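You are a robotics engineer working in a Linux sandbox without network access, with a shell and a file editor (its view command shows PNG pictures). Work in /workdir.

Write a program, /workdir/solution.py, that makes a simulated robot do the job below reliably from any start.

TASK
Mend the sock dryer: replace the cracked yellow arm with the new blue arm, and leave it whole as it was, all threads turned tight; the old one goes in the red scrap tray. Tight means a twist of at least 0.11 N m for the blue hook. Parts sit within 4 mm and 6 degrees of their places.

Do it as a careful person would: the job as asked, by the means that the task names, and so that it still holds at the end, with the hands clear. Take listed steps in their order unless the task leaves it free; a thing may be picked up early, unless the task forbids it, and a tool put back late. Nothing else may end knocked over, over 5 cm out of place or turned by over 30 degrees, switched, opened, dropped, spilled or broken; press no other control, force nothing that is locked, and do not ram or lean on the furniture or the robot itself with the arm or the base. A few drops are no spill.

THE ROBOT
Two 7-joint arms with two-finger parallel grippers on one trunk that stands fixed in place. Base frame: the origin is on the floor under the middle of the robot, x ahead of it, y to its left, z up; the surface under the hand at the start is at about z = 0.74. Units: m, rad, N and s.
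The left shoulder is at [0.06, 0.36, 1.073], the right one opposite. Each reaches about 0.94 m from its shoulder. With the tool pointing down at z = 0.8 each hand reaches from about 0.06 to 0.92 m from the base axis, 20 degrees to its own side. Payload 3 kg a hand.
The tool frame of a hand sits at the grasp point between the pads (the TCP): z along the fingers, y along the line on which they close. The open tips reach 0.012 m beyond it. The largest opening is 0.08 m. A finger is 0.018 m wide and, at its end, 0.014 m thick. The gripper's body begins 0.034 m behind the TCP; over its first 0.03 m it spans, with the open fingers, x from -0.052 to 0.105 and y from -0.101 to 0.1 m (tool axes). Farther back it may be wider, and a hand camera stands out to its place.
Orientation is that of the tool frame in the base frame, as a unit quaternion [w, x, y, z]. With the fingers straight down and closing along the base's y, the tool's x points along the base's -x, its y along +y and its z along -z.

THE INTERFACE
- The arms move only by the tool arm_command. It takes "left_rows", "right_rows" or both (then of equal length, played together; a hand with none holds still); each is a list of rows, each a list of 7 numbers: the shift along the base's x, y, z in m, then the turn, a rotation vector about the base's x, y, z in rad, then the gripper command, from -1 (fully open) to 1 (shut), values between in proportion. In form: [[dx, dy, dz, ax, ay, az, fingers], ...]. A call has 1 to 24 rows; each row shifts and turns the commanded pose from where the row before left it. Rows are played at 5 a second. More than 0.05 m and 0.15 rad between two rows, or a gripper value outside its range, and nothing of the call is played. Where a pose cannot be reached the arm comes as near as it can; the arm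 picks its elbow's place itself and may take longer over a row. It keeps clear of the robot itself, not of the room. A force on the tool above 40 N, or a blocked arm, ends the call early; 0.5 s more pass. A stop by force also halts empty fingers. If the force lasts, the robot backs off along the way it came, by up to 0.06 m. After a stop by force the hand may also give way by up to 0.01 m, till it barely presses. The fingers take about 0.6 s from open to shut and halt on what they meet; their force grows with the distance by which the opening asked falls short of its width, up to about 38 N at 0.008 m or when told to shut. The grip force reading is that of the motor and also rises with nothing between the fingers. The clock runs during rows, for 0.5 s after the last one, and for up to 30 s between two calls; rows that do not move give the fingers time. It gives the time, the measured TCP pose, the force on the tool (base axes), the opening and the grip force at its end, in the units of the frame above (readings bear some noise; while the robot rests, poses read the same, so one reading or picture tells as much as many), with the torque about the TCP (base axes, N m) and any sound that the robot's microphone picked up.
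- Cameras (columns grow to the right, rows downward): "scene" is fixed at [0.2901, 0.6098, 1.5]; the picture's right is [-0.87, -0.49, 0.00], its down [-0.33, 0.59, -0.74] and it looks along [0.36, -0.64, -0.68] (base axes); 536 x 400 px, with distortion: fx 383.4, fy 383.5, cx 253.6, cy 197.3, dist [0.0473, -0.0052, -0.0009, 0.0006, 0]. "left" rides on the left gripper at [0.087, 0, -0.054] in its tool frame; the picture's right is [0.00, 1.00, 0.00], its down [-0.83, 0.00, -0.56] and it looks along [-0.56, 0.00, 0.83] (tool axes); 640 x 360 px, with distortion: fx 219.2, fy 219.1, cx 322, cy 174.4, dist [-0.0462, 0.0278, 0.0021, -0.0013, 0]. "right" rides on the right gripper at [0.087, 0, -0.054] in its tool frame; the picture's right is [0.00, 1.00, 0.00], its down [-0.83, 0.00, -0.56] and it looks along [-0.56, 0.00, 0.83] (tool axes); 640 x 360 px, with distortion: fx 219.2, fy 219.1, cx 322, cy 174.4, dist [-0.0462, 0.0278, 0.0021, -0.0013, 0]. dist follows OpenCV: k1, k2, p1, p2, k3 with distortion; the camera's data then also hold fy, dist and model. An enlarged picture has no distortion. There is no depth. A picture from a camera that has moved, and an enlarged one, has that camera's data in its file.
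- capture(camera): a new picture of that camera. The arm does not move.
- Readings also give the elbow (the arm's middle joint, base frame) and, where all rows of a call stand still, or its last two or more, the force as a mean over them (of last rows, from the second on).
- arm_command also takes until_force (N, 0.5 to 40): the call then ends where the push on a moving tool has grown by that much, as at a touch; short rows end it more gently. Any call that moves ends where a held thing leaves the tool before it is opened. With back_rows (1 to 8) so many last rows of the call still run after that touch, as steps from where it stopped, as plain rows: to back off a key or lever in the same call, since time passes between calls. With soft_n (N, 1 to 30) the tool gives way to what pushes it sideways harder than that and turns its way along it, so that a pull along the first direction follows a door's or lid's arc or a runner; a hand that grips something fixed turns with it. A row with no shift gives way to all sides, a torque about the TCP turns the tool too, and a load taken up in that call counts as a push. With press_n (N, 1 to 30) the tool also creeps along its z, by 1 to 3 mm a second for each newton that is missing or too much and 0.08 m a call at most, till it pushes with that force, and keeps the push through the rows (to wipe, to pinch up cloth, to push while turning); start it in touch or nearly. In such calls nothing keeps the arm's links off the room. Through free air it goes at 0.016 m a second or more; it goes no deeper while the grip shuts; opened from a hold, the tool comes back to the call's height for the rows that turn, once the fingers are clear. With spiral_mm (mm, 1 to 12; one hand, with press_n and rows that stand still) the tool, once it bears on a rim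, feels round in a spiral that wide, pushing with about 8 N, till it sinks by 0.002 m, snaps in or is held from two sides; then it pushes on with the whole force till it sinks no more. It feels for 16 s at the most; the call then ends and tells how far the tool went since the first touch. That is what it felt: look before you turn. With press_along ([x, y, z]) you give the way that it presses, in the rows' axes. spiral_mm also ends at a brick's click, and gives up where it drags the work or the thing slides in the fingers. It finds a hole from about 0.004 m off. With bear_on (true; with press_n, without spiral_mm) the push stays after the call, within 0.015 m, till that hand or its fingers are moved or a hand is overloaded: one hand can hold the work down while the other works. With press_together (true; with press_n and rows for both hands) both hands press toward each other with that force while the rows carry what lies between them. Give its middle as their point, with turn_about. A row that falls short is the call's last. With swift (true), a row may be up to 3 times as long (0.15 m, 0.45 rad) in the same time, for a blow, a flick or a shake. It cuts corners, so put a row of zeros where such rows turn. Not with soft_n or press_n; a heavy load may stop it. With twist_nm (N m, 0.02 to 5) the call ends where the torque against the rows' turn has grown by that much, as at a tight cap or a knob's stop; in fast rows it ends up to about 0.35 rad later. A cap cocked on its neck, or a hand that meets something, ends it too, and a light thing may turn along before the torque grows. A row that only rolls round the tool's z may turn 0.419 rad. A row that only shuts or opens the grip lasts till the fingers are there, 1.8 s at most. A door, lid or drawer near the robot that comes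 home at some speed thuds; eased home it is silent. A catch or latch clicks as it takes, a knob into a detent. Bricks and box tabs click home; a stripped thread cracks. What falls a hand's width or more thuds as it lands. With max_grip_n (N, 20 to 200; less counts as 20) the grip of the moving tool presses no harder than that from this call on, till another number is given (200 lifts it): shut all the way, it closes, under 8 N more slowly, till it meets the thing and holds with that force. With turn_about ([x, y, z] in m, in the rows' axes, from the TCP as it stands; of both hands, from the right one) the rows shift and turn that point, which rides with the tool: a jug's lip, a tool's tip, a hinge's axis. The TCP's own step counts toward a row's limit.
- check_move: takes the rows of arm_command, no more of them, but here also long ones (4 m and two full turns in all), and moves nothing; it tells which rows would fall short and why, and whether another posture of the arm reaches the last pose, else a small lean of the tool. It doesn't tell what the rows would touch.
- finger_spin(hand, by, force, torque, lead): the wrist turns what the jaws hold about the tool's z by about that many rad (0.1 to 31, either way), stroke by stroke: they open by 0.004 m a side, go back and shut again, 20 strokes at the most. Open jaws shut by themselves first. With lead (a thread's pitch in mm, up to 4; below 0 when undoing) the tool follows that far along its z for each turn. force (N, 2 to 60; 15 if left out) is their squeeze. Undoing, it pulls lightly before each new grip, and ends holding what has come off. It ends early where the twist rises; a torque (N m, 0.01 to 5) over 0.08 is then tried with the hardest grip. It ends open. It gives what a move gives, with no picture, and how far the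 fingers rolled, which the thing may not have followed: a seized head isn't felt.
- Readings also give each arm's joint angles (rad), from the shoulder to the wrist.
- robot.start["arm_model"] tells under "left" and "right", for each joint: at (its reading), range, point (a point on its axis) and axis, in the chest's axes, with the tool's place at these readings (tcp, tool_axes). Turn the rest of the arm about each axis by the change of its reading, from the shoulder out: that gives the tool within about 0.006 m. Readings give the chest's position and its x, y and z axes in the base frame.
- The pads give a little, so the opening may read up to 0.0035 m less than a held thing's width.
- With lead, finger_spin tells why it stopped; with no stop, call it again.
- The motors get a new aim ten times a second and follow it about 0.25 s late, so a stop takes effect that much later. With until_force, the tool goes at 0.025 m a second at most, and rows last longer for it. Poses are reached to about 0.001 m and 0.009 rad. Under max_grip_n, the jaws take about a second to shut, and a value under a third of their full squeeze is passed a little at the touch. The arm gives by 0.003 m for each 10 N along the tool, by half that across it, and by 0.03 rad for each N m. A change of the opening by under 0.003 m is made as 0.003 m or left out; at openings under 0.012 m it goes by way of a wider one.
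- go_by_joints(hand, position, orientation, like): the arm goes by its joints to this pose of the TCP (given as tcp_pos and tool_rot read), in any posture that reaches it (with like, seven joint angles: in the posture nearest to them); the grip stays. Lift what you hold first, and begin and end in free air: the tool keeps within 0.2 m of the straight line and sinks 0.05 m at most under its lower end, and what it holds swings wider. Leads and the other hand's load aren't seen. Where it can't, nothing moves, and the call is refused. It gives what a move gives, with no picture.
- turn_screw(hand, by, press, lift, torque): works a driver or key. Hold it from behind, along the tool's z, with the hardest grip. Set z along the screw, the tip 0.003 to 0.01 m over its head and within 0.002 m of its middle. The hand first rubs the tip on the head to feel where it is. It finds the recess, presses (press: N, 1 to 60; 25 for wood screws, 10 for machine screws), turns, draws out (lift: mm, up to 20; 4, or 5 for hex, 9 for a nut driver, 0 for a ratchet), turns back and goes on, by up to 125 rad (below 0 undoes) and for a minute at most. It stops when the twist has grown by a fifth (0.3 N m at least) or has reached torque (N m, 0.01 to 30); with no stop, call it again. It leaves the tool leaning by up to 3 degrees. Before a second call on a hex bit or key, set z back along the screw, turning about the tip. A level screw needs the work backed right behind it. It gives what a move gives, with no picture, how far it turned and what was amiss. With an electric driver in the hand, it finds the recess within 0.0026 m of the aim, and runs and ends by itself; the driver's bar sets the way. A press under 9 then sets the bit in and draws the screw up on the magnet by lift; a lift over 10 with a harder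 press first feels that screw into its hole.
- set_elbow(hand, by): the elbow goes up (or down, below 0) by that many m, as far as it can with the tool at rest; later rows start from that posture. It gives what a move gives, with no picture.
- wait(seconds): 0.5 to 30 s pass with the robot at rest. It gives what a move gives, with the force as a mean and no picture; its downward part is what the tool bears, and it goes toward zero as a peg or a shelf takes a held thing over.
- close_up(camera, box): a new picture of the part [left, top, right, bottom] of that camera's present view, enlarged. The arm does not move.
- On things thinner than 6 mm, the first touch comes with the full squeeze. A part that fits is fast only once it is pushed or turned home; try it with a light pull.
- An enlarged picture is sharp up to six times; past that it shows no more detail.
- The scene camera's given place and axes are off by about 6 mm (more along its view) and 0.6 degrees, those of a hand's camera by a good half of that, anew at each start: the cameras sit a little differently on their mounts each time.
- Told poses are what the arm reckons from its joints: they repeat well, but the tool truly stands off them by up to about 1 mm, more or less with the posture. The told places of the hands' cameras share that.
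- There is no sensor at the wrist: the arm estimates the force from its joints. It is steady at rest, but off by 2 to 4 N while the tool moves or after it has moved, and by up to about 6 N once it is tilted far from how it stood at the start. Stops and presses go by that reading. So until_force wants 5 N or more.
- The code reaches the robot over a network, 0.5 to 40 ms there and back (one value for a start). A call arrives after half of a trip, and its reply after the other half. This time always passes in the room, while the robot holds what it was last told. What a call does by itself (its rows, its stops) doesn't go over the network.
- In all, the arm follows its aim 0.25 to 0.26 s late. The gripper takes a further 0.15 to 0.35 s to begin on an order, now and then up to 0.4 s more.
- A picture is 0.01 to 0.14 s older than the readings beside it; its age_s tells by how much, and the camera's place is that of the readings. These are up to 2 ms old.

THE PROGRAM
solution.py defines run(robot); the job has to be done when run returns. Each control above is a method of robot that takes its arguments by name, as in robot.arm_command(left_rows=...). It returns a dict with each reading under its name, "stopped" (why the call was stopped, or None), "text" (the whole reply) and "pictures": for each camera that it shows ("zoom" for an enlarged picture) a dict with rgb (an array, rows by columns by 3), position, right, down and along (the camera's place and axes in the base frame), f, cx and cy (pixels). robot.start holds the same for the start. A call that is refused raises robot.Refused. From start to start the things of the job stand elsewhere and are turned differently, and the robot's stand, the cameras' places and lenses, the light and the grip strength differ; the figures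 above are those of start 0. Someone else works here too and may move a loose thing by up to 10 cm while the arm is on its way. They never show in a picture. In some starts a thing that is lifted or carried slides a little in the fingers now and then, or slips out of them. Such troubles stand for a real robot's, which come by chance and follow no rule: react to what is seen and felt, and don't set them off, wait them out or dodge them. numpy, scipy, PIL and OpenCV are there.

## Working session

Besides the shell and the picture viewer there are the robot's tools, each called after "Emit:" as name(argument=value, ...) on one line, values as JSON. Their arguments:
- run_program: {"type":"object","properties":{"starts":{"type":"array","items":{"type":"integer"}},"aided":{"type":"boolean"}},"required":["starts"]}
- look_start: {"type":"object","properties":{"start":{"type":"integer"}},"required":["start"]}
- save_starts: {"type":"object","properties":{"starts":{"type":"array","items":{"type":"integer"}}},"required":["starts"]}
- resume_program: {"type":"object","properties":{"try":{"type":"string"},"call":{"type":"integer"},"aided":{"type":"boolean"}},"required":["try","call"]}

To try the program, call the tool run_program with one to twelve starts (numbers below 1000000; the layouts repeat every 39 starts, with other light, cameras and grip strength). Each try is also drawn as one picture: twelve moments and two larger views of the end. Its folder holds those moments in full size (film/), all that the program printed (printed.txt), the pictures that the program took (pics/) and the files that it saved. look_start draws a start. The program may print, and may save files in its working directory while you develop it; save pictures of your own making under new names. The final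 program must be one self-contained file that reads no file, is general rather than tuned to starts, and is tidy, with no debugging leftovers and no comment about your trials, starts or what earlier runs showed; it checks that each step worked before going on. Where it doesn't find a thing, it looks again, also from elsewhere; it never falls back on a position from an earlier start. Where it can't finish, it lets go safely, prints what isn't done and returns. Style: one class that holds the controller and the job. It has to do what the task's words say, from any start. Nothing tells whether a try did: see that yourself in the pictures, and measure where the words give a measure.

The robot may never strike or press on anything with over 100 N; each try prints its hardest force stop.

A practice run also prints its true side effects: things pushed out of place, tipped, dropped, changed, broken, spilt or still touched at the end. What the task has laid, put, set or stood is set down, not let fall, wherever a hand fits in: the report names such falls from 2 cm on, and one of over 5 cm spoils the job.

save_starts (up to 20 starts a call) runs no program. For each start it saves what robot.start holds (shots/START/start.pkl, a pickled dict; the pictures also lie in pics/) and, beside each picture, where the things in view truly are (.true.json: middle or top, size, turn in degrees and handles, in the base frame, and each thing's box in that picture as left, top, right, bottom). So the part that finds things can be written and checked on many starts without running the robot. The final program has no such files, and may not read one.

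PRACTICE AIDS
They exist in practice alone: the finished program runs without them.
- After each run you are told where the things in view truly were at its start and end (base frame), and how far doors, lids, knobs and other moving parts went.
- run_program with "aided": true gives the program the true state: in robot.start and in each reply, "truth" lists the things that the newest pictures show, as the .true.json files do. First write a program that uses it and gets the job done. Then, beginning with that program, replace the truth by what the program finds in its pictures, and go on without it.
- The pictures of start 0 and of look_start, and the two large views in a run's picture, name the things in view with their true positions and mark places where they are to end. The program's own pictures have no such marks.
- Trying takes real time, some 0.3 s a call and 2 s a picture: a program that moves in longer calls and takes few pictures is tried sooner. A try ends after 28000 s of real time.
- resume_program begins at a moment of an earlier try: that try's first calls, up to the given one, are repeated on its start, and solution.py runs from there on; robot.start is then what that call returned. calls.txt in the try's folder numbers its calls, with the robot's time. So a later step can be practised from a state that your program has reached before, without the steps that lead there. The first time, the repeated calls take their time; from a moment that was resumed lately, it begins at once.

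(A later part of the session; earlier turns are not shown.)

```bash
cd /workdir && sed -n 1220,1600p src/main.py; cat dev.py dev.sh dd.sh drop.py
```

```text
    def tip_over(self, hand, place):
        """Let an arm that stands on its tenon and inner peg down onto its side, leaning on a finger."""
        self.forget(hand)
        self.set_opening(hand, 0.028)
        x, y, radius = (inv(place) @ self.tool(hand))[:3, 3]
        yaw = heading(inv(place) @ self.tool(hand) @ self.DOWN)
        path = [place @ frame((x, y + 0.009 - (radius + 0.008) * np.sin(angle), max(radius * np.cos(angle), 0.015)),
                              (0, -0.41 * max(0.0, 1 - angle / 0.8), 0)) @ frame(turn=(0, 0, yaw)) @ self.DOWN
                for angle in np.radians(np.arange(4, 91, 4))]
        self.follow(hand, path + [path[-1] @ frame((0, 0.001 * k, 0)) for k in range(1, 4)], until_force=12)
        self.move(hand, self.above(hand, self.tool(hand), 0.1), 0.015)

    def put_aside(self, hand, user):
        """Put the held thing on a free part of the table, within the user's reach."""
        for _ in range(4):
            place = self.free_place(hand, user)
            self.hover(hand, place)
            column, row = self.cells(place[:3, 3]).round().astype(int)
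            patch = np.s_[row - 6:row + 7, column - 6:column + 7]
            if self.note_table(self.look(hand))[patch].mean() < 0.1:
                return self.put_down(hand, place)
            self.bare[patch] = -3
        raise RuntimeError(f"there is no place to put the {self.held[hand][0]}")

    def meeting(self, giver, aim):
        """A pose of the held part in the air and a grip with which the other hand can take it there; or None."""
        taker, (name, in_hand) = self.other(giver), self.held[giver]
        first, relief = inv(in_hand), self.relief(giver)
        at = (min(self.dryer[giver][0, 3] - 0.14, 0.58), 0, self.table + 0.26)
        grips = self.second_grips(name, first, self.width[giver])
        for grip in sorted(grips, key=lambda grip: aim(taker, inv(grip[0])) is None):
            a, b = first[:3, 2], grip[0][:3, 2]
            upright = Rotation.align_vectors([(0, 0, -1), (0, self.SIDE[taker], 0)], [a + b, a - b])[0].as_matrix()
            for yaw, lean in sorted(lattice((-0.9, 0.9), (-0.3, 0.3), step=0.3), key=norm):
                pose = frame(at, (0, 0, yaw)) @ frame(turn=(lean, 0, 0)) @ frame(turn=upright) @ frame(-grip[0][:3, 3])
                tools = {giver: pose @ first, taker: pose @ grip[0]}
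                if all(self.fits(tool, 0.08, relief) and self.can_reach(hand, tool, withdrawn(tool, 0.12))
                       for hand, tool in tools.items()):
                    return pose, grip
        return None

    def hand_over(self, giver, aim):
        """Pass a part that is held by its side to the other hand, which takes it by its top; False if it cannot."""
        taker, name = self.other(giver), self.held[giver][0]
        self.measure_grip(giver)
        meeting = self.meeting(giver, aim)
        if meeting is None:
            return False
        pose, grip = meeting
        self.travel(giver, self.holding(giver, pose))
        self.measure_grip(giver)
        self.travel(taker, withdrawn(self.everything()[name] @ grip[0], 0.12))
        self.pick_up(taker, name, grip)
        self.let_go(giver)
        self.move(giver, withdrawn(self.tool(giver), 0.07))
        return True

    def fetch(self, name, aim, user):
        """Get a part into a hand that can bring it to its destination (see choose_grip); returns the hand."""
        for _ in range(8):
            hand = self.holder(name)
            if hand is None:
                hand, grip = self.choose_grip(name, aim)
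                self.work_with(hand)
                self.pick_up(hand, name, grip)
                if name != "hook" or not self.on_stud(hand, self.everything()[name]):
                    self.draw_out(hand, 0.045 if self.tool(hand)[2, 3] > self.table + 0.05 else 0.015)
            self.work_with(hand)
            if aim(hand, self.held[hand][1]) is not None:
                return hand
            if name == "old arm" or not self.hand_over(hand, aim):
                self.put_aside(hand, user)
                self.locate(user, name)
        raise RuntimeError(f"the {name} could not be taken the right way")

    def fetch_for(self, name, seat):
        """Get a part into a hand that can lower it into its seat, which is given in the dryer's frame."""
        def aim(hand, in_hand):
            tool = self.dryer[hand] @ seat @ inv(in_hand)
            return tool if tilt(tool @ self.DOWN) < 0.35 and self.can_reach(hand, tool, raised(tool, 0.06)) else None

        return self.fetch(name, aim, self.hub_hand())

    def line_up(self, hand, seat, height):
        """Bring the held part to this height over its seat, which is given in the dryer's frame."""
        def tool(dryer, lift):
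            return self.holding(hand, raised(dryer @ seat, height + lift))

        self.carry(hand, tool(self.dryer[hand], 0.018))
        self.measure_grip(hand)
        self.move(hand, tool(self.dryer[hand], 0.012), 0.02)
        self.settle(hand, tool(self.measure_dryer(hand), 0), self.held[hand][1][:3, 3])

    def height_over(self, hand, seat):
        return (self.tool(hand) @ self.held[hand][1])[2, 3] - (self.dryer[hand] @ seat)[2, 3]

    def find_socket(self, hand):
        """Dip the new arm's tenon into the slot a little too far out, and slide it to the slot's inner end."""
        seat = self.slot()
        for aside in (0, 0.0008, -0.0008):
            self.line_up(hand, seat @ frame((0.003, aside, 0)), 0.044)
            self.feel(hand, raised(self.tool(hand), 0.032 - self.height_over(hand, seat)), 5, 0.0015)
            self.measure_grip(hand)
            if self.height_over(hand, seat) < 0.035:
                self.feel(hand, frame(-0.005 * self.dryer[hand][:3, 0]) @ self.tool(hand), 5, 0.0005)
                return
            self.draw_out(hand, 0.02)
        raise RuntimeError("the new arm's tenon missed its slot")

    def let_down(self, hand, seat):
        """Lower the held part into its seat, feeling for the stud if need be; if it stops short, lift it again."""
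        name, start = self.held[hand][0], self.tool(hand)[2, 3]
        self.feel(hand, raised(self.tool(hand), -self.height_over(hand, seat) - 0.003), 6)
        if self.height_over(hand, seat) > 0.003 and name != "new arm":
            self.play(hand, [np.zeros(6)] * 6, press_n=8, spiral_mm=3)
            self.check_grip(hand)
        if self.height_over(hand, seat) > 0.003:
            self.draw_out(hand, start + 0.02 - self.tool(hand)[2, 3])
            raise RuntimeError(f"the {name} did not go into its seat")

    # ------------------------------------------------------------------ the thread

    def on_stud(self, hand, pose):
        """Whether the lid or the hook, at this pose, is on the hub's stud."""
        place = (inv(self.dryer[hand]) @ pose)[:3, 3]
        return norm(place[:2]) < 0.006 and -0.008 < place[2] < 0.03 and tilt(pose) < 0.3

    def turn_hook(self, hand, angle, rate, **options):
        """Turn the held hook about the stud, rising or sinking with its thread."""
        axis, start = frame(self.dryer[hand][:3, 3]), self.tool(hand)
        turns = np.linspace(0, angle, int(np.ceil(abs(angle) / rate)) + 1)[1:]
        stopped = self.follow(hand, [axis @ frame((0, 0, self.PITCH * turn / (2 * np.pi)), (0, 0, turn))
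                                     @ inv(axis) @ start for turn in turns], **options)
        self.undone += self.roll(hand, self.tool(hand)) - self.roll(hand, start)
        self.check_grip(hand)
        return stopped

    def stroke(self, hand, way):
        """The size of the next stroke in this direction: up to a quarter turn past the wrist's middle."""
        return min(np.pi, np.pi / 2 - way * self.roll(hand, self.tool(hand)))

    def regrip(self, hand, swing):
        """Open wide, swing the hand by this angle and grip the hook on the stud again."""
        self.forget(hand)
        self.set_opening(hand, 0.08)
        lift = self.LID_HEIGHT + self.PITCH * max(self.undone, 0) / (2 * np.pi)
        hook = self.pose["hook"] = frame(apply(self.dryer[hand], (0, 0, lift)), (0, 0, heading(self.pose["hook"])))
        to_axis = np.r_[hook[:2, 3] - self.tool(hand)[:2, 3], 0, 0, 0, 0]
        if self.play(hand, [to_axis, np.zeros(6)] + [np.array([0, 0, 0, 0, 0, swing / 8])] * 8):
            raise RuntimeError("the fingers touched the hook")
        grip = min(self.top_grips("hook"), key=lambda grip: norm((hook @ grip[0] - self.tool(hand))[:3, :3]))
        self.move(hand, hook @ grip[0])
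        if not self.close_on(hand, "hook", hook, grip):
            raise RuntimeError("the fingers missed the hook")

    def is_fast(self, hand):
        """Try the held hook with a light pull."""
        before = self.tool(hand)[2, 3]
        self.play(hand, [np.array([0, 0, 0.0015, 0, 0, 0])] * 2)
        self.check_grip(hand)
        if self.tool(hand)[2, 3] - before > 0.0011:
            return False
        self.play(hand, [np.array([0, 0, -0.0015, 0, 0, 0])] * 2)
        return True

    def unscrew(self, hand):
        """Turn the held hook until it comes off."""
        self.tight = False
        for _ in range(30):
            if self.stroke(hand, 1) > 0.2 and self.turn_hook(hand, self.stroke(hand, 1), 0.14):
                self.let_go(hand)
                raise RuntimeError("the hook could not be turned")
            if not self.is_fast(hand):
                self.draw_out(hand, 0.02)
                self.thread = max(self.thread, self.undone)
                return
            self.regrip(hand, -np.pi)
        raise LookupError("the hook does not come off")

    def start_thread(self, hand):
        """Press the hook lightly on the stud and turn it until the thread holds it."""
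        self.undone = self.thread - np.pi / 2
        if self.stroke(hand, -1) < 1.2:
            self.regrip(hand, np.pi)
        self.turn_hook(hand, -self.stroke(hand, -1), 0.14, press_n=4)
        if not self.is_fast(hand):
            self.draw_out(hand, 0.02)
            raise RuntimeError("the hook's thread did not take")

    def twist(self, hand, readings):
        """The torque about the vertical that the resting hand bears, as a mean of so many readings."""
        total = 0.0
        for _ in range(readings):
            self.play(hand, [np.zeros(6)])
            total += self.now[hand + "_moment"][2]
        return total / readings

    def is_pried(self, hand, by=0.0015):
        """Whether the hook levers the jaws apart, which takes about twice the twist that is asked for."""
        return self.opening(hand) > self.width[hand] + by

    def tighten(self, hand):
        """Creep on until the hook is tight and, if that takes little more, faces as it did; False if it is loose."""
        twists = []
        for step in range(20):
            twists.append(self.twist(hand, 1))
            twist, pried = np.mean(twists[-3:]), self.is_pried(hand)
            ahead = heading(inv(self.dryer[hand] @ self.hook_seat) @ self.everything()["hook"])
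            if pried or twist > 0.8 or (step > 1 and twist > 0.5 and not 0.0 < ahead < 0.5):
                twist = self.twist(hand, 4)
                self.forget(hand)
                self.set_opening(hand, 0.03)
                self.tight = twist - self.twist(hand, 4) > (0.11 if pried else 0.25)
                self.move(hand, withdrawn(self.tool(hand), 0.05), 0.02)
                return True
            if step >= 7 and np.mean(twists[-5:]) < 0.2 and not self.is_pried(hand, 0.0003):
                break
            self.turn_hook(hand, -0.035, 0.02)
        return False

    def screw_on(self, hand):
        """Turn the held hook down its thread until it is tight, and let it go."""
        for _ in range(40):
            if self.stroke(hand, -1) < 0.2:
                self.regrip(hand, np.pi)
            swift = min(self.undone - 1.2 * np.pi, self.stroke(hand, -1))
            if swift > 0.1:
                stopped = self.turn_hook(hand, -swift, 0.14, twist_nm=0.5)
            else:
                stopped = self.turn_hook(hand, -self.stroke(hand, -1), 0.07, twist_nm=0.3)
            if (stopped or self.is_pried(hand) or self.now[hand + "_moment"][2] > 0.45) and self.tighten(hand):
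                return
            if self.undone < -4 * np.pi:
                break
        self.let_go(hand)
        raise RuntimeError("the hook does not come tight")

    # ------------------------------------------------------------------ the job

    def hub_hand(self):
        return self.nearest_hand(self.dryer["left"])

    def is_aside(self, hand, name):
        """Whether a part is down on the table."""
        return apply(self.pose[name], np.vstack(self.pieces(name)))[:, 2].min() < self.table + 0.02

    def is_scrapped(self, hand, name):
        """Whether the old arm lies within the tray's rim."""
        self.locate(hand, "tray")
        corners = apply(inv(self.pose["tray"]) @ self.pose[name], np.vstack(self.pieces(name)))
        return (np.abs(corners) < (0.111, 0.073, 0.03)).all()

    def seat(self, name):
        """Where a part belongs, in the dryer's frame."""
        return {"new arm": self.slot(0, self.ARM_SAG), "lid": np.eye(4), "hook": self.hook_seat}[name]

    def is_fitted(self, hand, name):
        """Whether a close look shows a part in its seat, and the hook has been turned tight."""
        seat = self.dryer[hand] @ self.seat(name)
        if name != "new arm":
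            seat = frame(seat[:3, 3], (0, 0, heading(self.pose[name])))
        corners = np.vstack(self.THINGS[name][1])
        if norm(apply(seat, corners) - apply(self.pose[name], corners), axis=1).max() > 0.012:
            return False
        pose, share = self.examine(hand, name, seat, (0.002, 0.002, 0.002, 0.01, 0.01, 0.03 if name != "lid" else 1e-4))
        if not self.is_match(name, share) or norm(apply(seat, corners) - apply(pose, corners), axis=1).mean() > 0.0035:
            return False
        self.pose[name] = seat
        return name != "hook" or self.tight

    def take_off(self, name):
        """Take the hook or the lid off the dryer and stand it on the table."""
        def aim(hand, in_hand):
            pose = self.everything()[name]
            return pose if hand == self.hub_hand() or not self.on_stud(hand, pose) else None

        hand = self.fetch(name, aim, self.hub_hand())
        pose = self.everything()[name]
        if name == "hook" and self.on_stud(hand, pose):
            if self.hook_seat is None:
                self.hook_seat = frame((0, 0, self.LID_HEIGHT), (0, 0, heading(inv(self.dryer[hand]) @ pose)))
            self.unscrew(hand)
        self.put_aside(hand, self.hub_hand())

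    def scrap(self, name):
        """Lay the old arm in the tray, after a last look at where that stands."""
        hand = self.fetch(name, self.tray_place, self.nearest_hand(self.pose["tray"]))
        for _ in range(3):
            place = self.tray_place(hand, self.held[hand][1])
            if place is None:
                break
            self.hover(hand, place)
            before = self.pose["tray"]
            self.pose["tray"], share = self.glance(hand, "tray", before)
            if not self.is_match("tray", share):
                self.pose["tray"] = before
                self.locate(hand, "tray")
            elif norm(self.pose["tray"][:2, 3] - before[:2, 3]) < 0.008:
                return self.put_down(hand, place)
        raise RuntimeError("the hand did not get over the tray")

    def fit_arm(self, name):
        """Let the new arm into its slot."""
        hand = self.fetch_for(name, self.slot())
        self.find_socket(hand)
        self.let_down(hand, self.slot())
        self.let_go(hand)

    def fit_lid(self, name):
        """Let the lid down over the stud."""
        hand = self.fetch_for(name, self.seat(name))
        self.line_up(hand, self.seat(name), 0.043)
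        self.let_down(hand, self.seat(name))
        self.let_go(hand)

    def fit_hook(self, name):
        """Screw the hook on, starting it so that it will face as it did when it is tight."""
        seat = self.seat(name) @ frame((0, 0, 0.005), (0, 0, 0.35))
        hand = self.hub_hand()
        if name in self.pose and self.on_stud(hand, self.pose[name]):
            self.pick_up(hand, name, self.choose_grip(name, lambda taker, _: seat if taker == hand else None)[1])
            if self.is_fast(hand):
                return self.screw_on(hand)
            self.draw_out(hand, 0.02)
        hand = self.fetch_for(name, seat)
        self.line_up(hand, seat, 0.02)
        self.let_down(hand, seat)
        self.start_thread(hand)
        self.screw_on(hand)

    def bring(self, name, action, is_done):
        """Repeat an action on a part until a fresh look shows that it has worked."""
        for turn in range(8):
            try:
                if not self.holder(name):
                    hand = self.hub_hand() if name in ("hook", "lid") else self.nearest_hand(self.pose[name])
                    self.locate(hand, name)
                    if is_done(hand, name):
                        return
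                if turn < 7:
                    action(name)
            except (RuntimeError, self.robot.Refused) as trouble:
                print(f"Trouble: {trouble}.")
        raise RuntimeError(f"too much went wrong with the {name}")

    def withdraw(self):
        """Put down whatever is held and take both hands clear."""
        for hand in sorted(self.SIDE, key=lambda hand: hand in self.held):
            try:
                if hand in self.held:
                    self.put_aside(hand, hand)
                self.park(hand)
            except (RuntimeError, self.robot.Refused) as trouble:
                print(f"The {hand} hand could not be taken clear: {trouble}.")

    def run(self):
        steps = [("take off the hook", "hook", self.take_off, self.is_aside),
                 ("take off the lid", "lid", self.take_off, self.is_aside),
                 ("scrap the old arm", "old arm", self.scrap, self.is_scrapped),
                 ("fit the new arm", "new arm", self.fit_arm, self.is_fitted),
                 ("put the lid back", "lid", self.fit_lid, self.is_fitted),
                 ("screw the hook tight", "hook", self.fit_hook, self.is_fitted)]
        try:
            self.survey()
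            for hand in sorted(self.SIDE, key=lambda hand: hand == self.hub_hand()):
                self.calibrate(hand)
            while steps:
                self.bring(*steps[0][1:])
                steps.pop(0)
            print("The dryer is mended and the old arm is in the tray.")
        except (RuntimeError, LookupError, self.robot.Refused) as trouble:
            print(f"Giving up: {trouble}. Not done: {', '.join(step[0] for step in steps)}.")
        self.withdraw()


def run(robot):
    DryerRepair(robot).run()


# ======== development hooks (never part of the final file) ========
import functools, time, pickle, traceback
_LOG = open('log.txt', 'w')
_depth = [0]
_J = [None]
def L(*a):
    t = _J[0].now['time'] if _J[0] else 0
    print(f"{t:6.1f} #{_N[0]:<4}" + '  ' * _depth[0], *a, file=_LOG, flush=True)
_N = [0]
def P(T):
    if T is None: return 'None'
    return f"[{T[0,3]*1e3:.1f} {T[1,3]*1e3:.1f} {T[2,3]*1e3:.1f} | {' '.join('%.1f'%v for v in Rotation.from_matrix(T[:3,:3]).as_euler('ZYX',degrees=True))}]"
def F(x):
    if isinstance(x, np.ndarray) and x.shape == (4, 4): return P(x)
    if isinstance(x, np.ndarray): return str(x.round(4)) if x.size < 13 else f'arr{x.shape}'
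    if isinstance(x, (float, np.floating)): return f'{x:.4f}'
    if isinstance(x, dict): return 'view'
    if callable(x): return 'f'
    if isinstance(x, (tuple, list)): return '(' + ', '.join(F(v) for v in x) + ')' if len(x) < 7 else f'list{len(x)}'
    return str(x)
def _state(j, hand):
    n = j.now
    return f"tcp {P(j.tool(hand) @ j.DOWN)} F{n[hand+'_contact_force']} M{n[hand+'_moment']} op {n[hand+'_opening']}"
def _trace(name, state=False, args=True, head=True):
    f = getattr(DryerRepair, name)
    @functools.wraps(f)
    def g(self, *a, **k):
        desc = name + '(' + (', '.join(F(v) for v in a) if args else '') + ')'
        if head: L('>', desc)
        _depth[0] += head
        try: r = f(self, *a, **k)
        except Exception as e:
            _depth[0] -= head; L('!', name, repr(e)); raise
        _depth[0] -= head
        if r is not None or state or not head:
            L('<', name if head else desc, '=', F(r), _state(self, a[0]) if state else '')
        return r
    setattr(DryerRepair, name, g)
for n in 'take_off scrap fit_arm fit_lid fit_hook survey calibrate locate hunt pick_up put_aside put_down line_up find_socket let_down unscrew start_thread screw_on tighten hand_over fetch withdraw'.split(): _trace(n)
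for n in 'feel settle turn_hook is_fast regrip let_go twist tip_over'.split(): _trace(n, state=True, head=False)
for n in 'measure_dryer glance recognise free_place choose_grip meeting is_aside is_scrapped is_fitted'.split(): _trace(n, args=False, head=False)
_trace('examine', args=False, head=False)
def _after(name, fn):
    f = getattr(DryerRepair, name)
    def g(self, *a, **k):
        pre = (dict(self.dryer), dict(self.held))
        r = f(self, *a, **k); fn(self, pre, *a); return r
    setattr(DryerRepair, name, g)
_after('solve_mount', lambda j, pre, h, *a: L('mount', h, P(inv(j.told_mount[h]) @ j.mount[h]), 'dryer', P(j.dryer[h])))
_after('measure_grip', lambda j, pre, h: L('grip change(tool frame)', P(j.held[h][1] @ inv(pre[1][h][1])), 'now', P(j.tool(h) @ j.held[h][1])))
_fit = DryerRepair.fit
_K = [0]
def _fit2(self, models, poses, doubt, reach=0.008):
    x, shares = _fit(self, models, poses, doubt, reach)
    if DRAW in (1, 3):
        for (view, pieces, colour, hiders), pose, sh in zip(models, poses(x), shares):
            im = np.clip(view['rgb'], 0, 255).astype(np.uint8).copy()
            pts, nrm = self.outline(view, pose, pieces, hiders)
            for u in self.pixels(view, apply(pose, pts)):
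                cv2.circle(im, tuple(int(v) for v in u * 8), 7, (0, 255, 0), -1, cv2.LINE_AA, 3)
            cv2.putText(im, f'{sh:.2f}', (5, 350), 0, 0.6, (255, 0, 0), 2)
            cv2.imwrite(f'fit_{_N[0]:03d}_{_K[0]:03d}.jpg', im[..., ::-1]); _K[0] += 1
    return x, shares
DryerRepair.fit = _fit2
class _Spy:
    def __init__(s, r): s._r = r; s.start = r.start; s.Refused = r.Refused; s.last = {}
    def __getattr__(s, n):
        f = getattr(s._r, n)
        def g(**k):
            _N[0] += 1
            try: r = f(**k)
            except s.Refused as e:
                L('REFUSED', n, str(e)[:200]); raise
            if r.get('stopped'): L('STOP', r['stopped'][:90])
            if DRAW > 1 and n == 'arm_command':
                h = 'left' if 'left_rows' in k else 'right'
                L('      .', len(k[h + '_rows']), (np.sum(k[h + '_rows'], 0)[:3] * 1e3).round(1), '->', (np.array(r[h + '_tcp_pos']) * 1e3).round(1), r[h + '_contact_force'], r[h + '_moment'], r[h + '_opening'], h[0], np.round(r[h + '_joint angles'], 2).tolist())
            if DRAW > 1 and n == 'go_by_joints':
                h = k['hand']; L('      . J', np.round(k['position'], 3), '->', (np.array(r[h + '_tcp_pos']) * 1e3).round(1), h[0], np.round(r[h + '_joint angles'], 2).tolist())
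            extra = [l for l in r['text'].split('\n') if l and not l.startswith(('left_', 'right_', 'time', 'chest', 'stopped in', 'stops so far', 'right joints', 'left joints'))]
            if extra and n not in ('capture', 'close_up'): L('TEXT', extra)
            if n in ('capture', 'close_up') and r.get('truth'):
                tr = r['truth'] if isinstance(r['truth'], list) else r['truth']['things']
                for t in tr:
                    if 'centre' not in t: continue
                    key = t['name']; val = (t['centre'], t['yaw'], t.get('tilt'))
                    old = s.last.setdefault(key, [])
                    if val not in (old if key == 'blue arm' else old[-1:]):
                        old.append(val); L('   TRUTH', key, *val)
            return r
        return g
def run(robot):
    t0 = time.process_time()
    j = _J[0] = DryerRepair(_Spy(robot))
    try: j.run()
    except Exception as e:
        L(traceback.format_exc()); print('CRASH', repr(e))
    L('cpu', time.process_time() - t0)
#!/bin/bash
# usage: dev.sh [DRAW] [extra.py]
{ cat src/main.py; echo; echo "DRAW=${1:-0}"; cat dev.py; [ -n "$2" ] && cat $2; } > solution.py
python3 -c "import ast;ast.parse(open('solution.py').read())"
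#!/bin/bash
# dd.sh DRAW SEED 'dict'
{ echo "SEED=$2; DROPS=$3"; cat drop.py; } > /tmp/drop_extra.py; ./dev.sh $1 /tmp/drop_extra.py

# ---- induced drops: DROPS = {step number: probability}
import os
_rng = [None]; _step = [-1]; _armed = [False]
_bring = DryerRepair.bring
def _bring2(self, *a):
    if _rng[0] is None: _rng[0] = np.random.default_rng(int(abs(self.robot.start['left_tcp_pos'][0] * 1e4)) + SEED)
    _step[0] += 1
    _armed[0] = _rng[0].random() < DROPS.get(_step[0], 0)
    return _bring(self, *a)
DryerRepair.bring = _bring2
_carry = DryerRepair.carry
def _carry2(self, hand, goal):
    if not _armed[0] or norm(goal[:2, 3] - self.tool(hand)[:2, 3]) < 0.08: return _carry(self, hand, goal)
    _armed[0] = False
    def play(hand, steps, **o):
        del self.play
        k = int(_rng[0].integers(0, len(steps) - 1))
        op = float(1 - (self.width[hand] + 0.014) / 0.04)
        rows = [[*map(float, s), 1.0 if i < k else op] for i, s in enumerate((list(steps) + [np.zeros(6)] * 3)[:k + 3])] + [[0.] * 6 + [op]] + [[0.] * 6 + [1.0]] * 3
        for i in range(0, len(rows), 24): self.now = self.robot.arm_command(**{hand + '_rows': rows[i:i + 24]})
        name, ih = self.held[hand]
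        L('DROP', name, f'row {k}/{len(steps)} at', P(inv(frame(self.dryer[hand][:3, 3] - (0, 0, .081))) @ self.tool(hand) @ ih), 'hub', self.dryer[hand][:2, 3].round(3))
        return None
    self.play = play
    return _carry(self, hand, goal)
DryerRepair.carry = _carry2
```

```bash
cd /workdir && sed -i "s/choose_grip meeting is_aside is_scrapped/choose_grip meeting is_scrapped/" dev.py && ./dev.sh 0 && cp src/main.py src/main_032.py && cat lg.sh && cat off.py && ls runs | tail -5
```

```text
#!/bin/bash
# lg.sh run [from-pattern] : compact log
f=$(ls -d runs/$1*| head -1)/log.txt
sed -n "/${2:-survey}/,\$p" $f | grep -v '^ *[0-9.]* #[0-9]* *\. ' | grep -v 'stops so far' | sed -e 's/  */ /g' -e 's/(\(right\|left\), \[[^]]*\]/(\1/' | cut -c1-${W:-170}
"""offline helpers: a job object from a saved start, views from saved pictures"""
import pickle,sys,json,numpy as np,cv2,importlib
sys.path.insert(0,'src')
from main import *
np.set_printoptions(precision=4,suppress=True,linewidth=200)
class R: pass
def P(T):
    return 'None' if T is None else f"[{T[0,3]*1e3:.1f} {T[1,3]*1e3:.1f} {T[2,3]*1e3:.1f} | {' '.join('%.1f'%v for v in Rotation.from_matrix(T[:3,:3]).as_euler('ZYX',degrees=True))}]"
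def U(x,y,z,a,b,c): return frame(np.array([x,y,z])/1e3,Rotation.from_euler('ZYX',[a,b,c],degrees=True).as_matrix())
def job(s):
    r=R(); r.start=pickle.load(open(f'shots/{s}/start.pkl','rb')); return DryerRepair(r)
def pic(path):
    p=json.load(open(path+'.json')); p['rgb']=cv2.imread(path+'.png')[...,::-1].copy(); return p
def draw(j,view,pose,pieces,hiders=(),k=1):
    im=np.clip(view['rgb'],0,255).astype(np.uint8).copy()
    im=cv2.resize(im,None,fx=k,fy=k,interpolation=cv2.INTER_CUBIC)
    T=inv(j.camera(view))@pose
    pts,_=j.outline(view,T,pieces,j.in_the_way(view,hiders))
    for u in j.pixels(view,apply(T,pts)): cv2.circle(im,tuple(int(v) for v in ((u+.5)*k-.5)*8),8,(0,255,0),-1,cv2.LINE_AA,3)
    return im[...,::-1]
import re,glob
def from_run(run):
    s=int(run.split('start')[1]); j=job(s)
    for h in ('right','left'): j.note(j.view(h,j.robot.start['pictures'][h]))
    for l in open(f'runs/{run}/log.txt'):
        m=re.search(r'mount (\w+) \[(.*?)\] dryer \[(.*?)\]',l)
        if m:
            f=lambda t:U(*[float(v) for v in t.replace('|',' ').split()])
            h=m[1]; j.mount[h]=j.told_mount[h]@f(m[2]); j.dryer[h]=f(m[3]); j.table=j.dryer[h][2,3]-j.HUB_HEIGHT; j.note_parts(j.dryer[h])
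    return j
def wides(run):
    return [p[:-4] for p in sorted(glob.glob(f'runs/{run}/pics/*.png')) if ('left' in p or 'right' in p) and '000_' not in p]
032_start13
032_start15
032_start21
032_start27
032_start28
```

Emit:
run_program(starts=[11,23,25,26,34,13], aided=true)

```text
start 11: the program ran to its end; ended at 584 s after 374 calls; force stops 0; side effects: none; picture: runs/033_start11/film.png
truly, at the start (base frame, m): blue arm middle [0.68, -0.145, 0.785], turned -90.0 degrees; blue arm middle [0.762, -0.097, 0.785], turned -30.0 degrees; blue arm middle [0.762, -0.003, 0.785], turned 30.0 degrees; blue arm middle [0.68, 0.045, 0.785], turned 90.0 degrees; blue arm middle [0.673, -0.38, 0.797], turned 0.0 degrees; blue arm middle [0.598, -0.097, 0.785], turned -150.0 degrees; hub lid middle [0.68, -0.05, 0.83], turned -90.0 degrees; blue hook middle [0.68, -0.05, 0.882], turned -90.0 degrees; cracked yellow arm middle [0.598, -0.003, 0.785], turned 150.0 degrees; scrap tray top [0.68, 0.29, 0.744], turned -90.0 degrees
truly, at the end (base frame, m): blue arm middle [0.68, -0.145, 0.785], turned -90.0 degrees; blue arm middle [0.762, -0.097, 0.785], turned -30.0 degrees; blue arm middle [0.762, -0.003, 0.785], turned 30.0 degrees; blue arm middle [0.68, 0.045, 0.785], turned 90.0 degrees; blue arm middle [0.598, -0.002, 0.785], turned 150.0 degrees; blue arm middle [0.598, -0.097, 0.785], turned -150.0 degrees; hub lid middle [0.68, -0.051, 0.83], turned -90.0 degrees; blue hook middle [0.68, -0.05, 0.882], turned -92.0 degrees; cracked yellow arm middle [0.67, 0.26, 0.749], turned 177.0 degrees; scrap tray top [0.68, 0.29, 0.744], turned -90.0 degrees
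The dryer is mended and the old arm is in the tray.

start 23: the program ran to its end; ended at 297 s after 177 calls; force stops 0; side effects: none; picture: runs/033_start23/film.png
truly, at the start (base frame, m): blue arm middle [0.73, -0.245, 0.785], turned -90.0 degrees; blue arm middle [0.812, -0.197, 0.785], turned -30.0 degrees; blue arm middle [0.812, -0.103, 0.785], turned 30.0 degrees; blue arm middle [0.73, -0.056, 0.785], turned 90.0 degrees; blue arm middle [0.723, -0.48, 0.797], turned 0.0 degrees; blue arm middle [0.648, -0.197, 0.785], turned -150.0 degrees; hub lid middle [0.73, -0.15, 0.83], turned -90.0 degrees; blue hook middle [0.73, -0.15, 0.882], turned -90.0 degrees; cracked yellow arm middle [0.648, -0.103, 0.785], turned 150.0 degrees; scrap tray top [0.73, 0.19, 0.744], turned -90.0 degrees; red scrap tray middle [0.73, 0.19, 0.755], turned -90.0 degrees
truly, at the end (base frame, m): blue arm middle [0.73, -0.245, 0.784], turned -90.0 degrees; blue arm middle [0.812, -0.197, 0.784], turned -30.0 degrees; blue arm middle [0.812, -0.103, 0.784], turned 30.0 degrees; blue arm middle [0.73, -0.056, 0.784], turned 90.0 degrees; blue arm middle [0.723, -0.48, 0.797], turned 0.0 degrees; blue arm middle [0.648, -0.197, 0.784], turned -150.0 degrees; hub lid middle [0.704, -0.112, 0.83], turned -86.0 degrees; blue hook middle [0.562, -0.36, 0.783], turned -150.0 degrees; cracked yellow arm middle [0.648, -0.103, 0.784], turned 150.0 degrees; scrap tray top [0.73, 0.19, 0.744], turned -90.0 degrees
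Trouble: the lid slipped out of the right hand.
Giving up: the lid was not found. Not done: take off the lid, scrap the old arm, fit the new arm, put the lid back, screw the hook tight.

start 25: the program ran to its end; ended at 376 s after 246 calls; force stops 0; side effects: none; picture: runs/033_start25/film.png
truly, at the start (base frame, m): blue arm middle [0.68, -0.145, 0.785], turned -90.0 degrees; blue arm middle [0.762, -0.097, 0.785], turned -30.0 degrees; blue arm middle [0.762, -0.003, 0.785], turned 30.0 degrees; blue arm middle [0.68, 0.044, 0.785], turned 90.0 degrees; blue arm middle [0.673, -0.38, 0.797], turned 0.0 degrees; blue arm middle [0.598, -0.097, 0.785], turned -150.0 degrees; hub lid middle [0.68, -0.05, 0.83], turned -90.0 degrees; blue hook middle [0.68, -0.05, 0.882], turned -90.0 degrees; cracked yellow arm middle [0.598, -0.003, 0.785], turned 150.0 degrees; scrap tray top [0.68, 0.29, 0.744], turned -90.0 degrees; red scrap tray middle [0.68, 0.29, 0.755], turned -90.0 degrees
truly, at the end (base frame, m): blue arm middle [0.68, -0.145, 0.784], turned -90.0 degrees; blue arm middle [0.762, -0.097, 0.784], turned -30.0 degrees; blue arm middle [0.762, -0.003, 0.784], turned 30.0 degrees; blue arm middle [0.68, 0.044, 0.784], turned 90.0 degrees; blue arm middle [0.598, -0.003, 0.787], turned 150.0 degrees; blue arm middle [0.598, -0.097, 0.784], turned -150.0 degrees; hub lid middle [0.769, -0.189, 0.749], turned -59.0 degrees; blue hook middle [0.531, -0.274, 0.783], turned -120.0 degrees; cracked yellow arm middle [0.671, 0.255, 0.749], turned 176.0 degrees; scrap tray top [0.68, 0.29, 0.744], turned -90.0 degrees
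Trouble: the fingers missed the lid.
Trouble: neither hand can get at the lid.
Trouble: neither hand can get at the lid.
Trouble: neither hand can get at the lid.
Trouble: neither hand can get at the lid.
Trouble: neither hand can get at the lid.
Trouble: neither hand can get at the lid.
Giving up: too much went wrong with the lid. Not done: put the lid back, screw the hook tight.

start 26: the program ran to its end; ended at 661 s after 415 calls; force stops 0; side effects: none; picture: runs/033_start26/film.png
truly, at the start (base frame, m): blue arm middle [0.68, -0.145, 0.785], turned -90.0 degrees; blue arm middle [0.762, -0.097, 0.785], turned -30.0 degrees; blue arm middle [0.762, -0.003, 0.785], turned 30.0 degrees; blue arm middle [0.68, 0.045, 0.785], turned 90.0 degrees; blue arm middle [0.673, -0.38, 0.797], turned 0.0 degrees; blue arm middle [0.598, -0.097, 0.785], turned -150.0 degrees; hub lid middle [0.68, -0.05, 0.83], turned -90.0 degrees; blue hook middle [0.68, -0.05, 0.882], turned -90.0 degrees; cracked yellow arm middle [0.598, -0.003, 0.785], turned 150.0 degrees; scrap tray top [0.68, 0.29, 0.744], turned -90.0 degrees; red scrap tray middle [0.68, 0.29, 0.755], turned -90.0 degrees
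truly, at the end (base frame, m): blue arm middle [0.68, -0.145, 0.785], turned -90.0 degrees; blue arm middle [0.762, -0.097, 0.785], turned -30.0 degrees; blue arm middle [0.762, -0.003, 0.785], turned 30.0 degrees; blue arm middle [0.68, 0.045, 0.785], turned 90.0 degrees; blue arm middle [0.598, -0.002, 0.785], turned 150.0 degrees; blue arm middle [0.598, -0.097, 0.785], turned -150.0 degrees; hub lid middle [0.681, -0.05, 0.83], turned -90.0 degrees; blue hook middle [0.68, -0.05, 0.882], turned -95.0 degrees; cracked yellow arm middle [0.671, 0.254, 0.749], turned 177.0 degrees; scrap tray top [0.68, 0.29, 0.744], turned -90.0 degrees
Trouble: there is no place to put the hook.
Trouble: there is no place to put the hook.
Trouble: the hook slipped out of the right hand.
solution.py:1619: UserWarning: Gimbal lock detected. Setting third angle to zero since it is not possible to uniquely determine all angles.
  if isinstance(x, (tuple, list)): return '(' + ', '.join(F(v) for v in x) + ')' if len(x) < 7 else f'list{len(x)}'
The dryer is mended and the old arm is in the tray.

start 34: the program ran to its end; ended at 657 s after 423 calls; force stops 0; side effects: none; picture: runs/033_start34/film.png
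truly, at the start (base frame, m): blue arm middle [0.78, -0.195, 0.785], turned -90.0 degrees; blue arm middle [0.862, -0.147, 0.785], turned -30.0 degrees; blue arm middle [0.862, -0.053, 0.785], turned 30.0 degrees; blue arm middle [0.78, -0.006, 0.785], turned 90.0 degrees; blue arm middle [0.773, -0.43, 0.797], turned 0.0 degrees; blue arm middle [0.698, -0.147, 0.785], turned -150.0 degrees; hub lid middle [0.78, -0.1, 0.83], turned -90.0 degrees; blue hook middle [0.78, -0.1, 0.882], turned -90.0 degrees; cracked yellow arm middle [0.698, -0.053, 0.785], turned 150.0 degrees; scrap tray top [0.78, 0.24, 0.744], turned -90.0 degrees
truly, at the end (base frame, m): blue arm middle [0.78, -0.195, 0.785], turned -90.0 degrees; blue arm middle [0.862, -0.147, 0.785], turned -30.0 degrees; blue arm middle [0.862, -0.053, 0.785], turned 30.0 degrees; blue arm middle [0.78, -0.006, 0.785], turned 90.0 degrees; blue arm middle [0.698, -0.053, 0.785], turned 150.0 degrees; blue arm middle [0.698, -0.147, 0.785], turned -150.0 degrees; hub lid middle [0.78, -0.099, 0.83], turned -84.0 degrees; blue hook middle [0.78, -0.1, 0.882], turned -89.0 degrees; cracked yellow arm middle [0.775, 0.206, 0.749], turned 175.0 degrees; scrap tray top [0.78, 0.24, 0.744], turned -90.0 degrees
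Trouble: the lid slipped out of the right hand.
Trouble: the new arm did not go into its seat.
Trouble: the lid slipped out of the right hand.
The dryer is mended and the old arm is in the tray.

start 13: the program ran to its end; ended at 566 s after 353 calls; force stops 0; side effects: none; picture: runs/033_start13/film.png
truly, at the start (base frame, m): blue arm middle [0.78, -0.045, 0.785], turned -90.0 degrees; blue arm middle [0.862, 0.003, 0.785], turned -30.0 degrees; blue arm middle [0.862, 0.097, 0.785], turned 30.0 degrees; blue arm middle [0.78, 0.144, 0.785], turned 90.0 degrees; blue arm middle [0.773, -0.28, 0.797], turned 0.0 degrees; blue arm middle [0.698, 0.003, 0.785], turned -150.0 degrees; hub lid middle [0.78, 0.05, 0.83], turned -90.0 degrees; blue hook middle [0.78, 0.05, 0.882], turned -90.0 degrees; cracked yellow arm middle [0.698, 0.097, 0.785], turned 150.0 degrees; scrap tray top [0.78, 0.39, 0.744], turned -90.0 degrees; red scrap tray middle [0.78, 0.39, 0.755], turned -90.0 degrees
truly, at the end (base frame, m): blue arm middle [0.78, -0.045, 0.785], turned -90.0 degrees; blue arm middle [0.862, 0.002, 0.785], turned -30.0 degrees; blue arm middle [0.862, 0.097, 0.785], turned 30.0 degrees; blue arm middle [0.78, 0.144, 0.785], turned 90.0 degrees; blue arm middle [0.698, 0.097, 0.785], turned 150.0 degrees; blue arm middle [0.698, 0.003, 0.785], turned -150.0 degrees; hub lid middle [0.78, 0.049, 0.83], turned -90.0 degrees; blue hook middle [0.78, 0.05, 0.882], turned -86.0 degrees; cracked yellow arm middle [0.77, 0.362, 0.749], turned 177.0 degrees; scrap tray top [0.78, 0.39, 0.744], turned -90.0 degrees
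The dryer is mended and the old arm is in the tray.
```

```bash
cd /workdir && W=200 ./lg.sh 033_start23 "take_off(lid" | head -70; echo ======; W=200 ./lg.sh 033_start25 "take_off(lid" | grep -v "settle\|examine" | head -50
```

```text
 197.8 #122 > take_off(lid)
 197.8 #122 > fetch(lid, f, right)
 197.8 #122 < choose_grip() = (right, ([0.0 0.0 19.5 | 90.0 0.0 180.0], 0.0320)) 
 197.8 #122 > pick_up(right, lid, ([0.0 0.0 19.5 | 90.0 0.0 180.0], 0.0320))
 203.2 #126 < settle(right) = None tcp [730.4 -151.0 870.5 | 60.3 -0.1 0.1] F[-3.0, 1.2, 1.0] M[-0.1, -0.35, 0.04] op 0.0539
 205.7 #127 < feel(right) = 0.0019 tcp [730.2 -150.7 838.3 | 59.7 0.1 0.2] F[-4.1, 0.3, 0.5] M[-0.04, -0.51, 0.1] op 0.0539
 212.0 #130 < feel(right, 15) = 0.0008 tcp [730.3 -151.0 884.0 | 59.7 0.1 0.2] F[-3.2, 0.9, -0.2] M[-0.02, -0.43, 0.09] op 0.0306
 212.0 #130 < fetch = right 
 212.0 #130 > put_aside(right, right)
 212.0 #130 < free_place() = [577.8 30.3 739.7 | 150.0 0.0 0.0] 
 212.0 #131 STOP stopped in row 8 (right hand): the held thing left the tool; the commanded pose is now the
 214.0 #131 ! put_aside RuntimeError('the lid slipped out of the right hand')
 214.0 #131 ! take_off RuntimeError('the lid slipped out of the right hand')
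 214.0 #131 > locate(right, lid)
 214.0 #131 > hunt(right, lid, [ 0.6893 -0.1024 0.8854])
 220.2 #135 TRUTH blue arm [0.73, -0.245, 0.784] -90.0 1
 220.2 #135 TRUTH blue arm [0.812, -0.197, 0.784] -30.0 1
 220.2 #135 TRUTH blue arm [0.812, -0.103, 0.784] 30.0 1
 220.2 #135 TRUTH blue arm [0.73, -0.056, 0.784] 90.0 1
 220.2 #135 TRUTH blue arm [0.648, -0.197, 0.784] -150.0 1
 220.2 #135 TRUTH hub lid [0.704, -0.112, 0.83] -86.0 3
 220.2 #135 TRUTH cracked yellow arm [0.648, -0.103, 0.784] 150.0 1
 224.9 #139 < recognise() = ([715.2 -40.3 738.5 | -0.5 0.0 0.1], 0.1778) 
 224.9 #139 < hunt = ([715.2 -40.3 738.5 | -0.5 0.0 0.1], 0.1778) 
 224.9 #139 > hunt(right, lid, [ 0.6304 -0.1509 0.8207])
 237.1 #146 < recognise() = ([576.9 -430.2 739.5 | -0.7 -0.1 -0.1], 0.1154) 
 237.1 #146 < hunt = ([576.9 -430.2 739.5 | -0.7 -0.1 -0.1], 0.1154) 
 237.1 #146 > hunt(right, lid, [ 0.6304 -0.4509 0.8207])
 249.4 #153 < recognise() = ([441.3 -317.0 739.8 | 1.2 0.0 0.0], 0.0824) 
 249.4 #153 < hunt = ([441.3 -317.0 739.8 | 1.2 0.0 0.0], 0.0824) 
 249.4 #153 > hunt(left, lid, [0.6304 0.1491 0.8207])
 263.4 #161 < recognise() = ([453.8 302.9 738.1 | -0.2 -0.0 -0.1], 0.0856) 
 263.4 #161 < hunt = ([453.8 302.9 738.1 | -0.2 -0.0 -0.1], 0.0856) 
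 263.4 #161 > hunt(right, lid, [ 0.8304 -0.3009 0.8207])
 277.7 #169 < recognise() = ([1042.4 -228.8 739.8 | -0.0 0.0 -0.0], 0.2655) 
 277.7 #169 < hunt = ([1042.4 -228.8 739.8 | -0.0 0.0 -0.0], 0.2655) 
 277.7 #169 > hunt(right, lid, [ 0.8304 -0.0009 0.8207])
 289.9 #176 < recognise() = ([1032.7 114.5 759.0 | -0.1 0.0 -179.9], 0.2583) 
 289.9 #176 < hunt = ([1032.7 114.5 759.0 | -0.1 0.0 -179.9], 0.2583) 
 289.9 #176 ! locate LookupError('the lid was not found')
 289.9 #176 > withdraw()
 296.9 #177 cpu 19.816416791
======
 199.6 #122 > take_off(lid)
 199.6 #122 > fetch(lid, f, right)
 199.6 #122 < choose_grip() = (right, ([0.0 0.0 19.5 | 112.5 0.0 180.0], 0.0320)) 
 199.6 #122 > pick_up(right, lid, ([0.0 0.0 19.5 | 112.5 0.0 180.0], 0.0320))
 209.5 #129 < feel(right) = 0.0004 tcp [680.0 -49.2 839.7 | 82.5 0.1 0.1] F[0.0, 0.1, 0.8] M[-0.14, -0.29, -0.07] op 0.0537
 215.9 #132 < feel(right, 15) = 0.0003 tcp [679.3 -49.8 884.6 | 82.5 -0.4 -0.1] F[-0.5, 0.3, 0.9] M[-0.05, -0.15, -0.04] op 0.0304
 215.9 #132 < fetch = right 
 215.9 #132 > put_aside(right, right)
 215.9 #132 < free_place() = [770.5 -277.3 739.5 | 180.0 0.0 0.0] 
 221.2 #135 TRUTH hub lid [0.77, -0.278, 0.809] -60.0 0
 221.2 #135 > put_down(right)
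 221.2 #136 grip change(tool frame) [-0.2 0.4 -1.3 | 0.0 -0.1 -0.2] now [769.7 -277.2 799.9 | 179.9 -0.2 -0.0]
 223.3 #139 STOP stopped in row 13 (right hand): the force on the tool changed by as much as was asked; the
 226.4 #140 STOP stopped in row 4 (right hand): the force on the tool changed by as much as was asked; the 
 227.6 #140 < feel(right, 5) = 0.0091 tcp [771.9 -278.0 758.3 | 112.4 -0.8 -0.2] F[0.7, 0.7, -1.3] M[0.05, 0.13, -0.1] op 0.0304
 230.7 #142 < let_go(right) = None tcp [771.1 -279.1 807.9 | 112.4 -0.8 -0.3] F[-0.5, 1.7, -0.1] M[-0.17, -0.44, -0.29] op 0.0464
 230.7 #142 > locate(right, lid)
 235.7 #145 TRUTH hub lid [0.772, -0.279, 0.749] -60.0 0
 235.7 #145 < glance() = ([772.1 -277.5 740.2 | 179.9 -0.4 -0.4], 1.0000) 
 235.7 #145 > locate(right, old arm)
 238.0 #147 < glance() = ([666.4 -41.3 820.8 | 150.5 1.5 -0.1], 0.6528) 
 238.0 #147 > locate(right, tray)
 241.4 #149 < glance() = ([674.5 283.7 740.1 | -0.0 -0.1 0.0], 0.4250) 
 243.7 #151 < glance() = ([680.4 281.8 740.3 | -0.0 -0.2 0.1], 0.6147) 
 243.7 #151 < is_scrapped() = False 
 243.7 #151 > scrap(old arm)
 243.7 #151 > fetch(old arm, f, left)
 243.7 #151 < choose_grip() = (left, ([114.0 0.0 -7.0 | -0.0 0.0 180.0], 0.0100)) 
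 248.0 #152 > pick_up(left, old arm, ([114.0 0.0 -7.0 | -0.0 0.0 180.0], 0.0100))
 260.6 #163 < feel(left) = 0.0009 tcp [566.7 15.2 812.1 | -30.1 -1.5 0.1] F[1.7, 1.5, 0.3] M[-0.11, 0.29, -0.11] op 0.0319
 267.0 #166 < feel(left, 15) = 0.0011 tcp [567.5 14.4 857.6 | -30.1 -1.1 0.0] F[-0.6, 3.3, -1.7] M[-0.33, -0.1, -0.12] op 0.01
 267.0 #166 < fetch = left 
 272.9 #169 TRUTH cracked yellow arm [0.676, 0.237, 0.837] -180.0 23
 272.9 #169 < glance() = ([677.1 291.0 741.8 | -0.1 0.0 0.5], 0.8333) 
 273.8 #171 TRUTH cracked yellow arm [0.672, 0.245, 0.837] 180.0 24
 273.8 #171 < glance() = ([676.7 290.5 742.4 | -0.1 -0.0 0.5], 0.8226) 
 273.8 #171 > put_down(left)
 273.8 #172 TRUTH cracked yellow arm [0.672, 0.246, 0.837] 180.0 24
 273.8 #172 grip change(tool frame) [-0.1 0.2 -1.3 | -0.1 0.8 0.1] now [757.3 245.5 837.3 | 179.9 -24.2 0.5]
 276.1 #175 STOP stopped in row 12 (left hand): the force on the tool changed by as much as was asked; the 
 279.1 #176 STOP stopped in row 2 (left hand): the force on the tool changed by as much as was asked; the c
 280.2 #176 < feel(left, 5) = 0.0062 tcp [649.6 246.2 815.5 | -0.4 22.7 0.1] F[2.1, 2.7, -1.0] M[-0.33, 0.14, 0.12] op 0.01
 281.7 #178 STOP stopped in row 21 (left hand): the force on the tool changed by as much as was asked; the 
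 288.5 #179 < tip_over(left) = None tcp [650.9 311.0 839.1 | -0.2 -0.2 -0.3] F[1.1, 1.1, -0.5] M[-0.11, 0.29, -0.13] op 0.0281
 288.5 #179 > locate(left, old arm)
 291.0 #182 TRUTH cracked yellow arm [0.671, 0.255, 0.749] 176.0 90
 291.0 #182 < glance() = ([750.9 284.8 750.7 | 176.4 0.1 90.0], 0.7222) 
 291.0 #182 > locate(left, tray)
 291.9 #184 < glance() = ([675.7 290.0 743.7 | -0.0 -0.2 0.4], 0.8230) 
 291.9 #184 < is_scrapped() = True 
```

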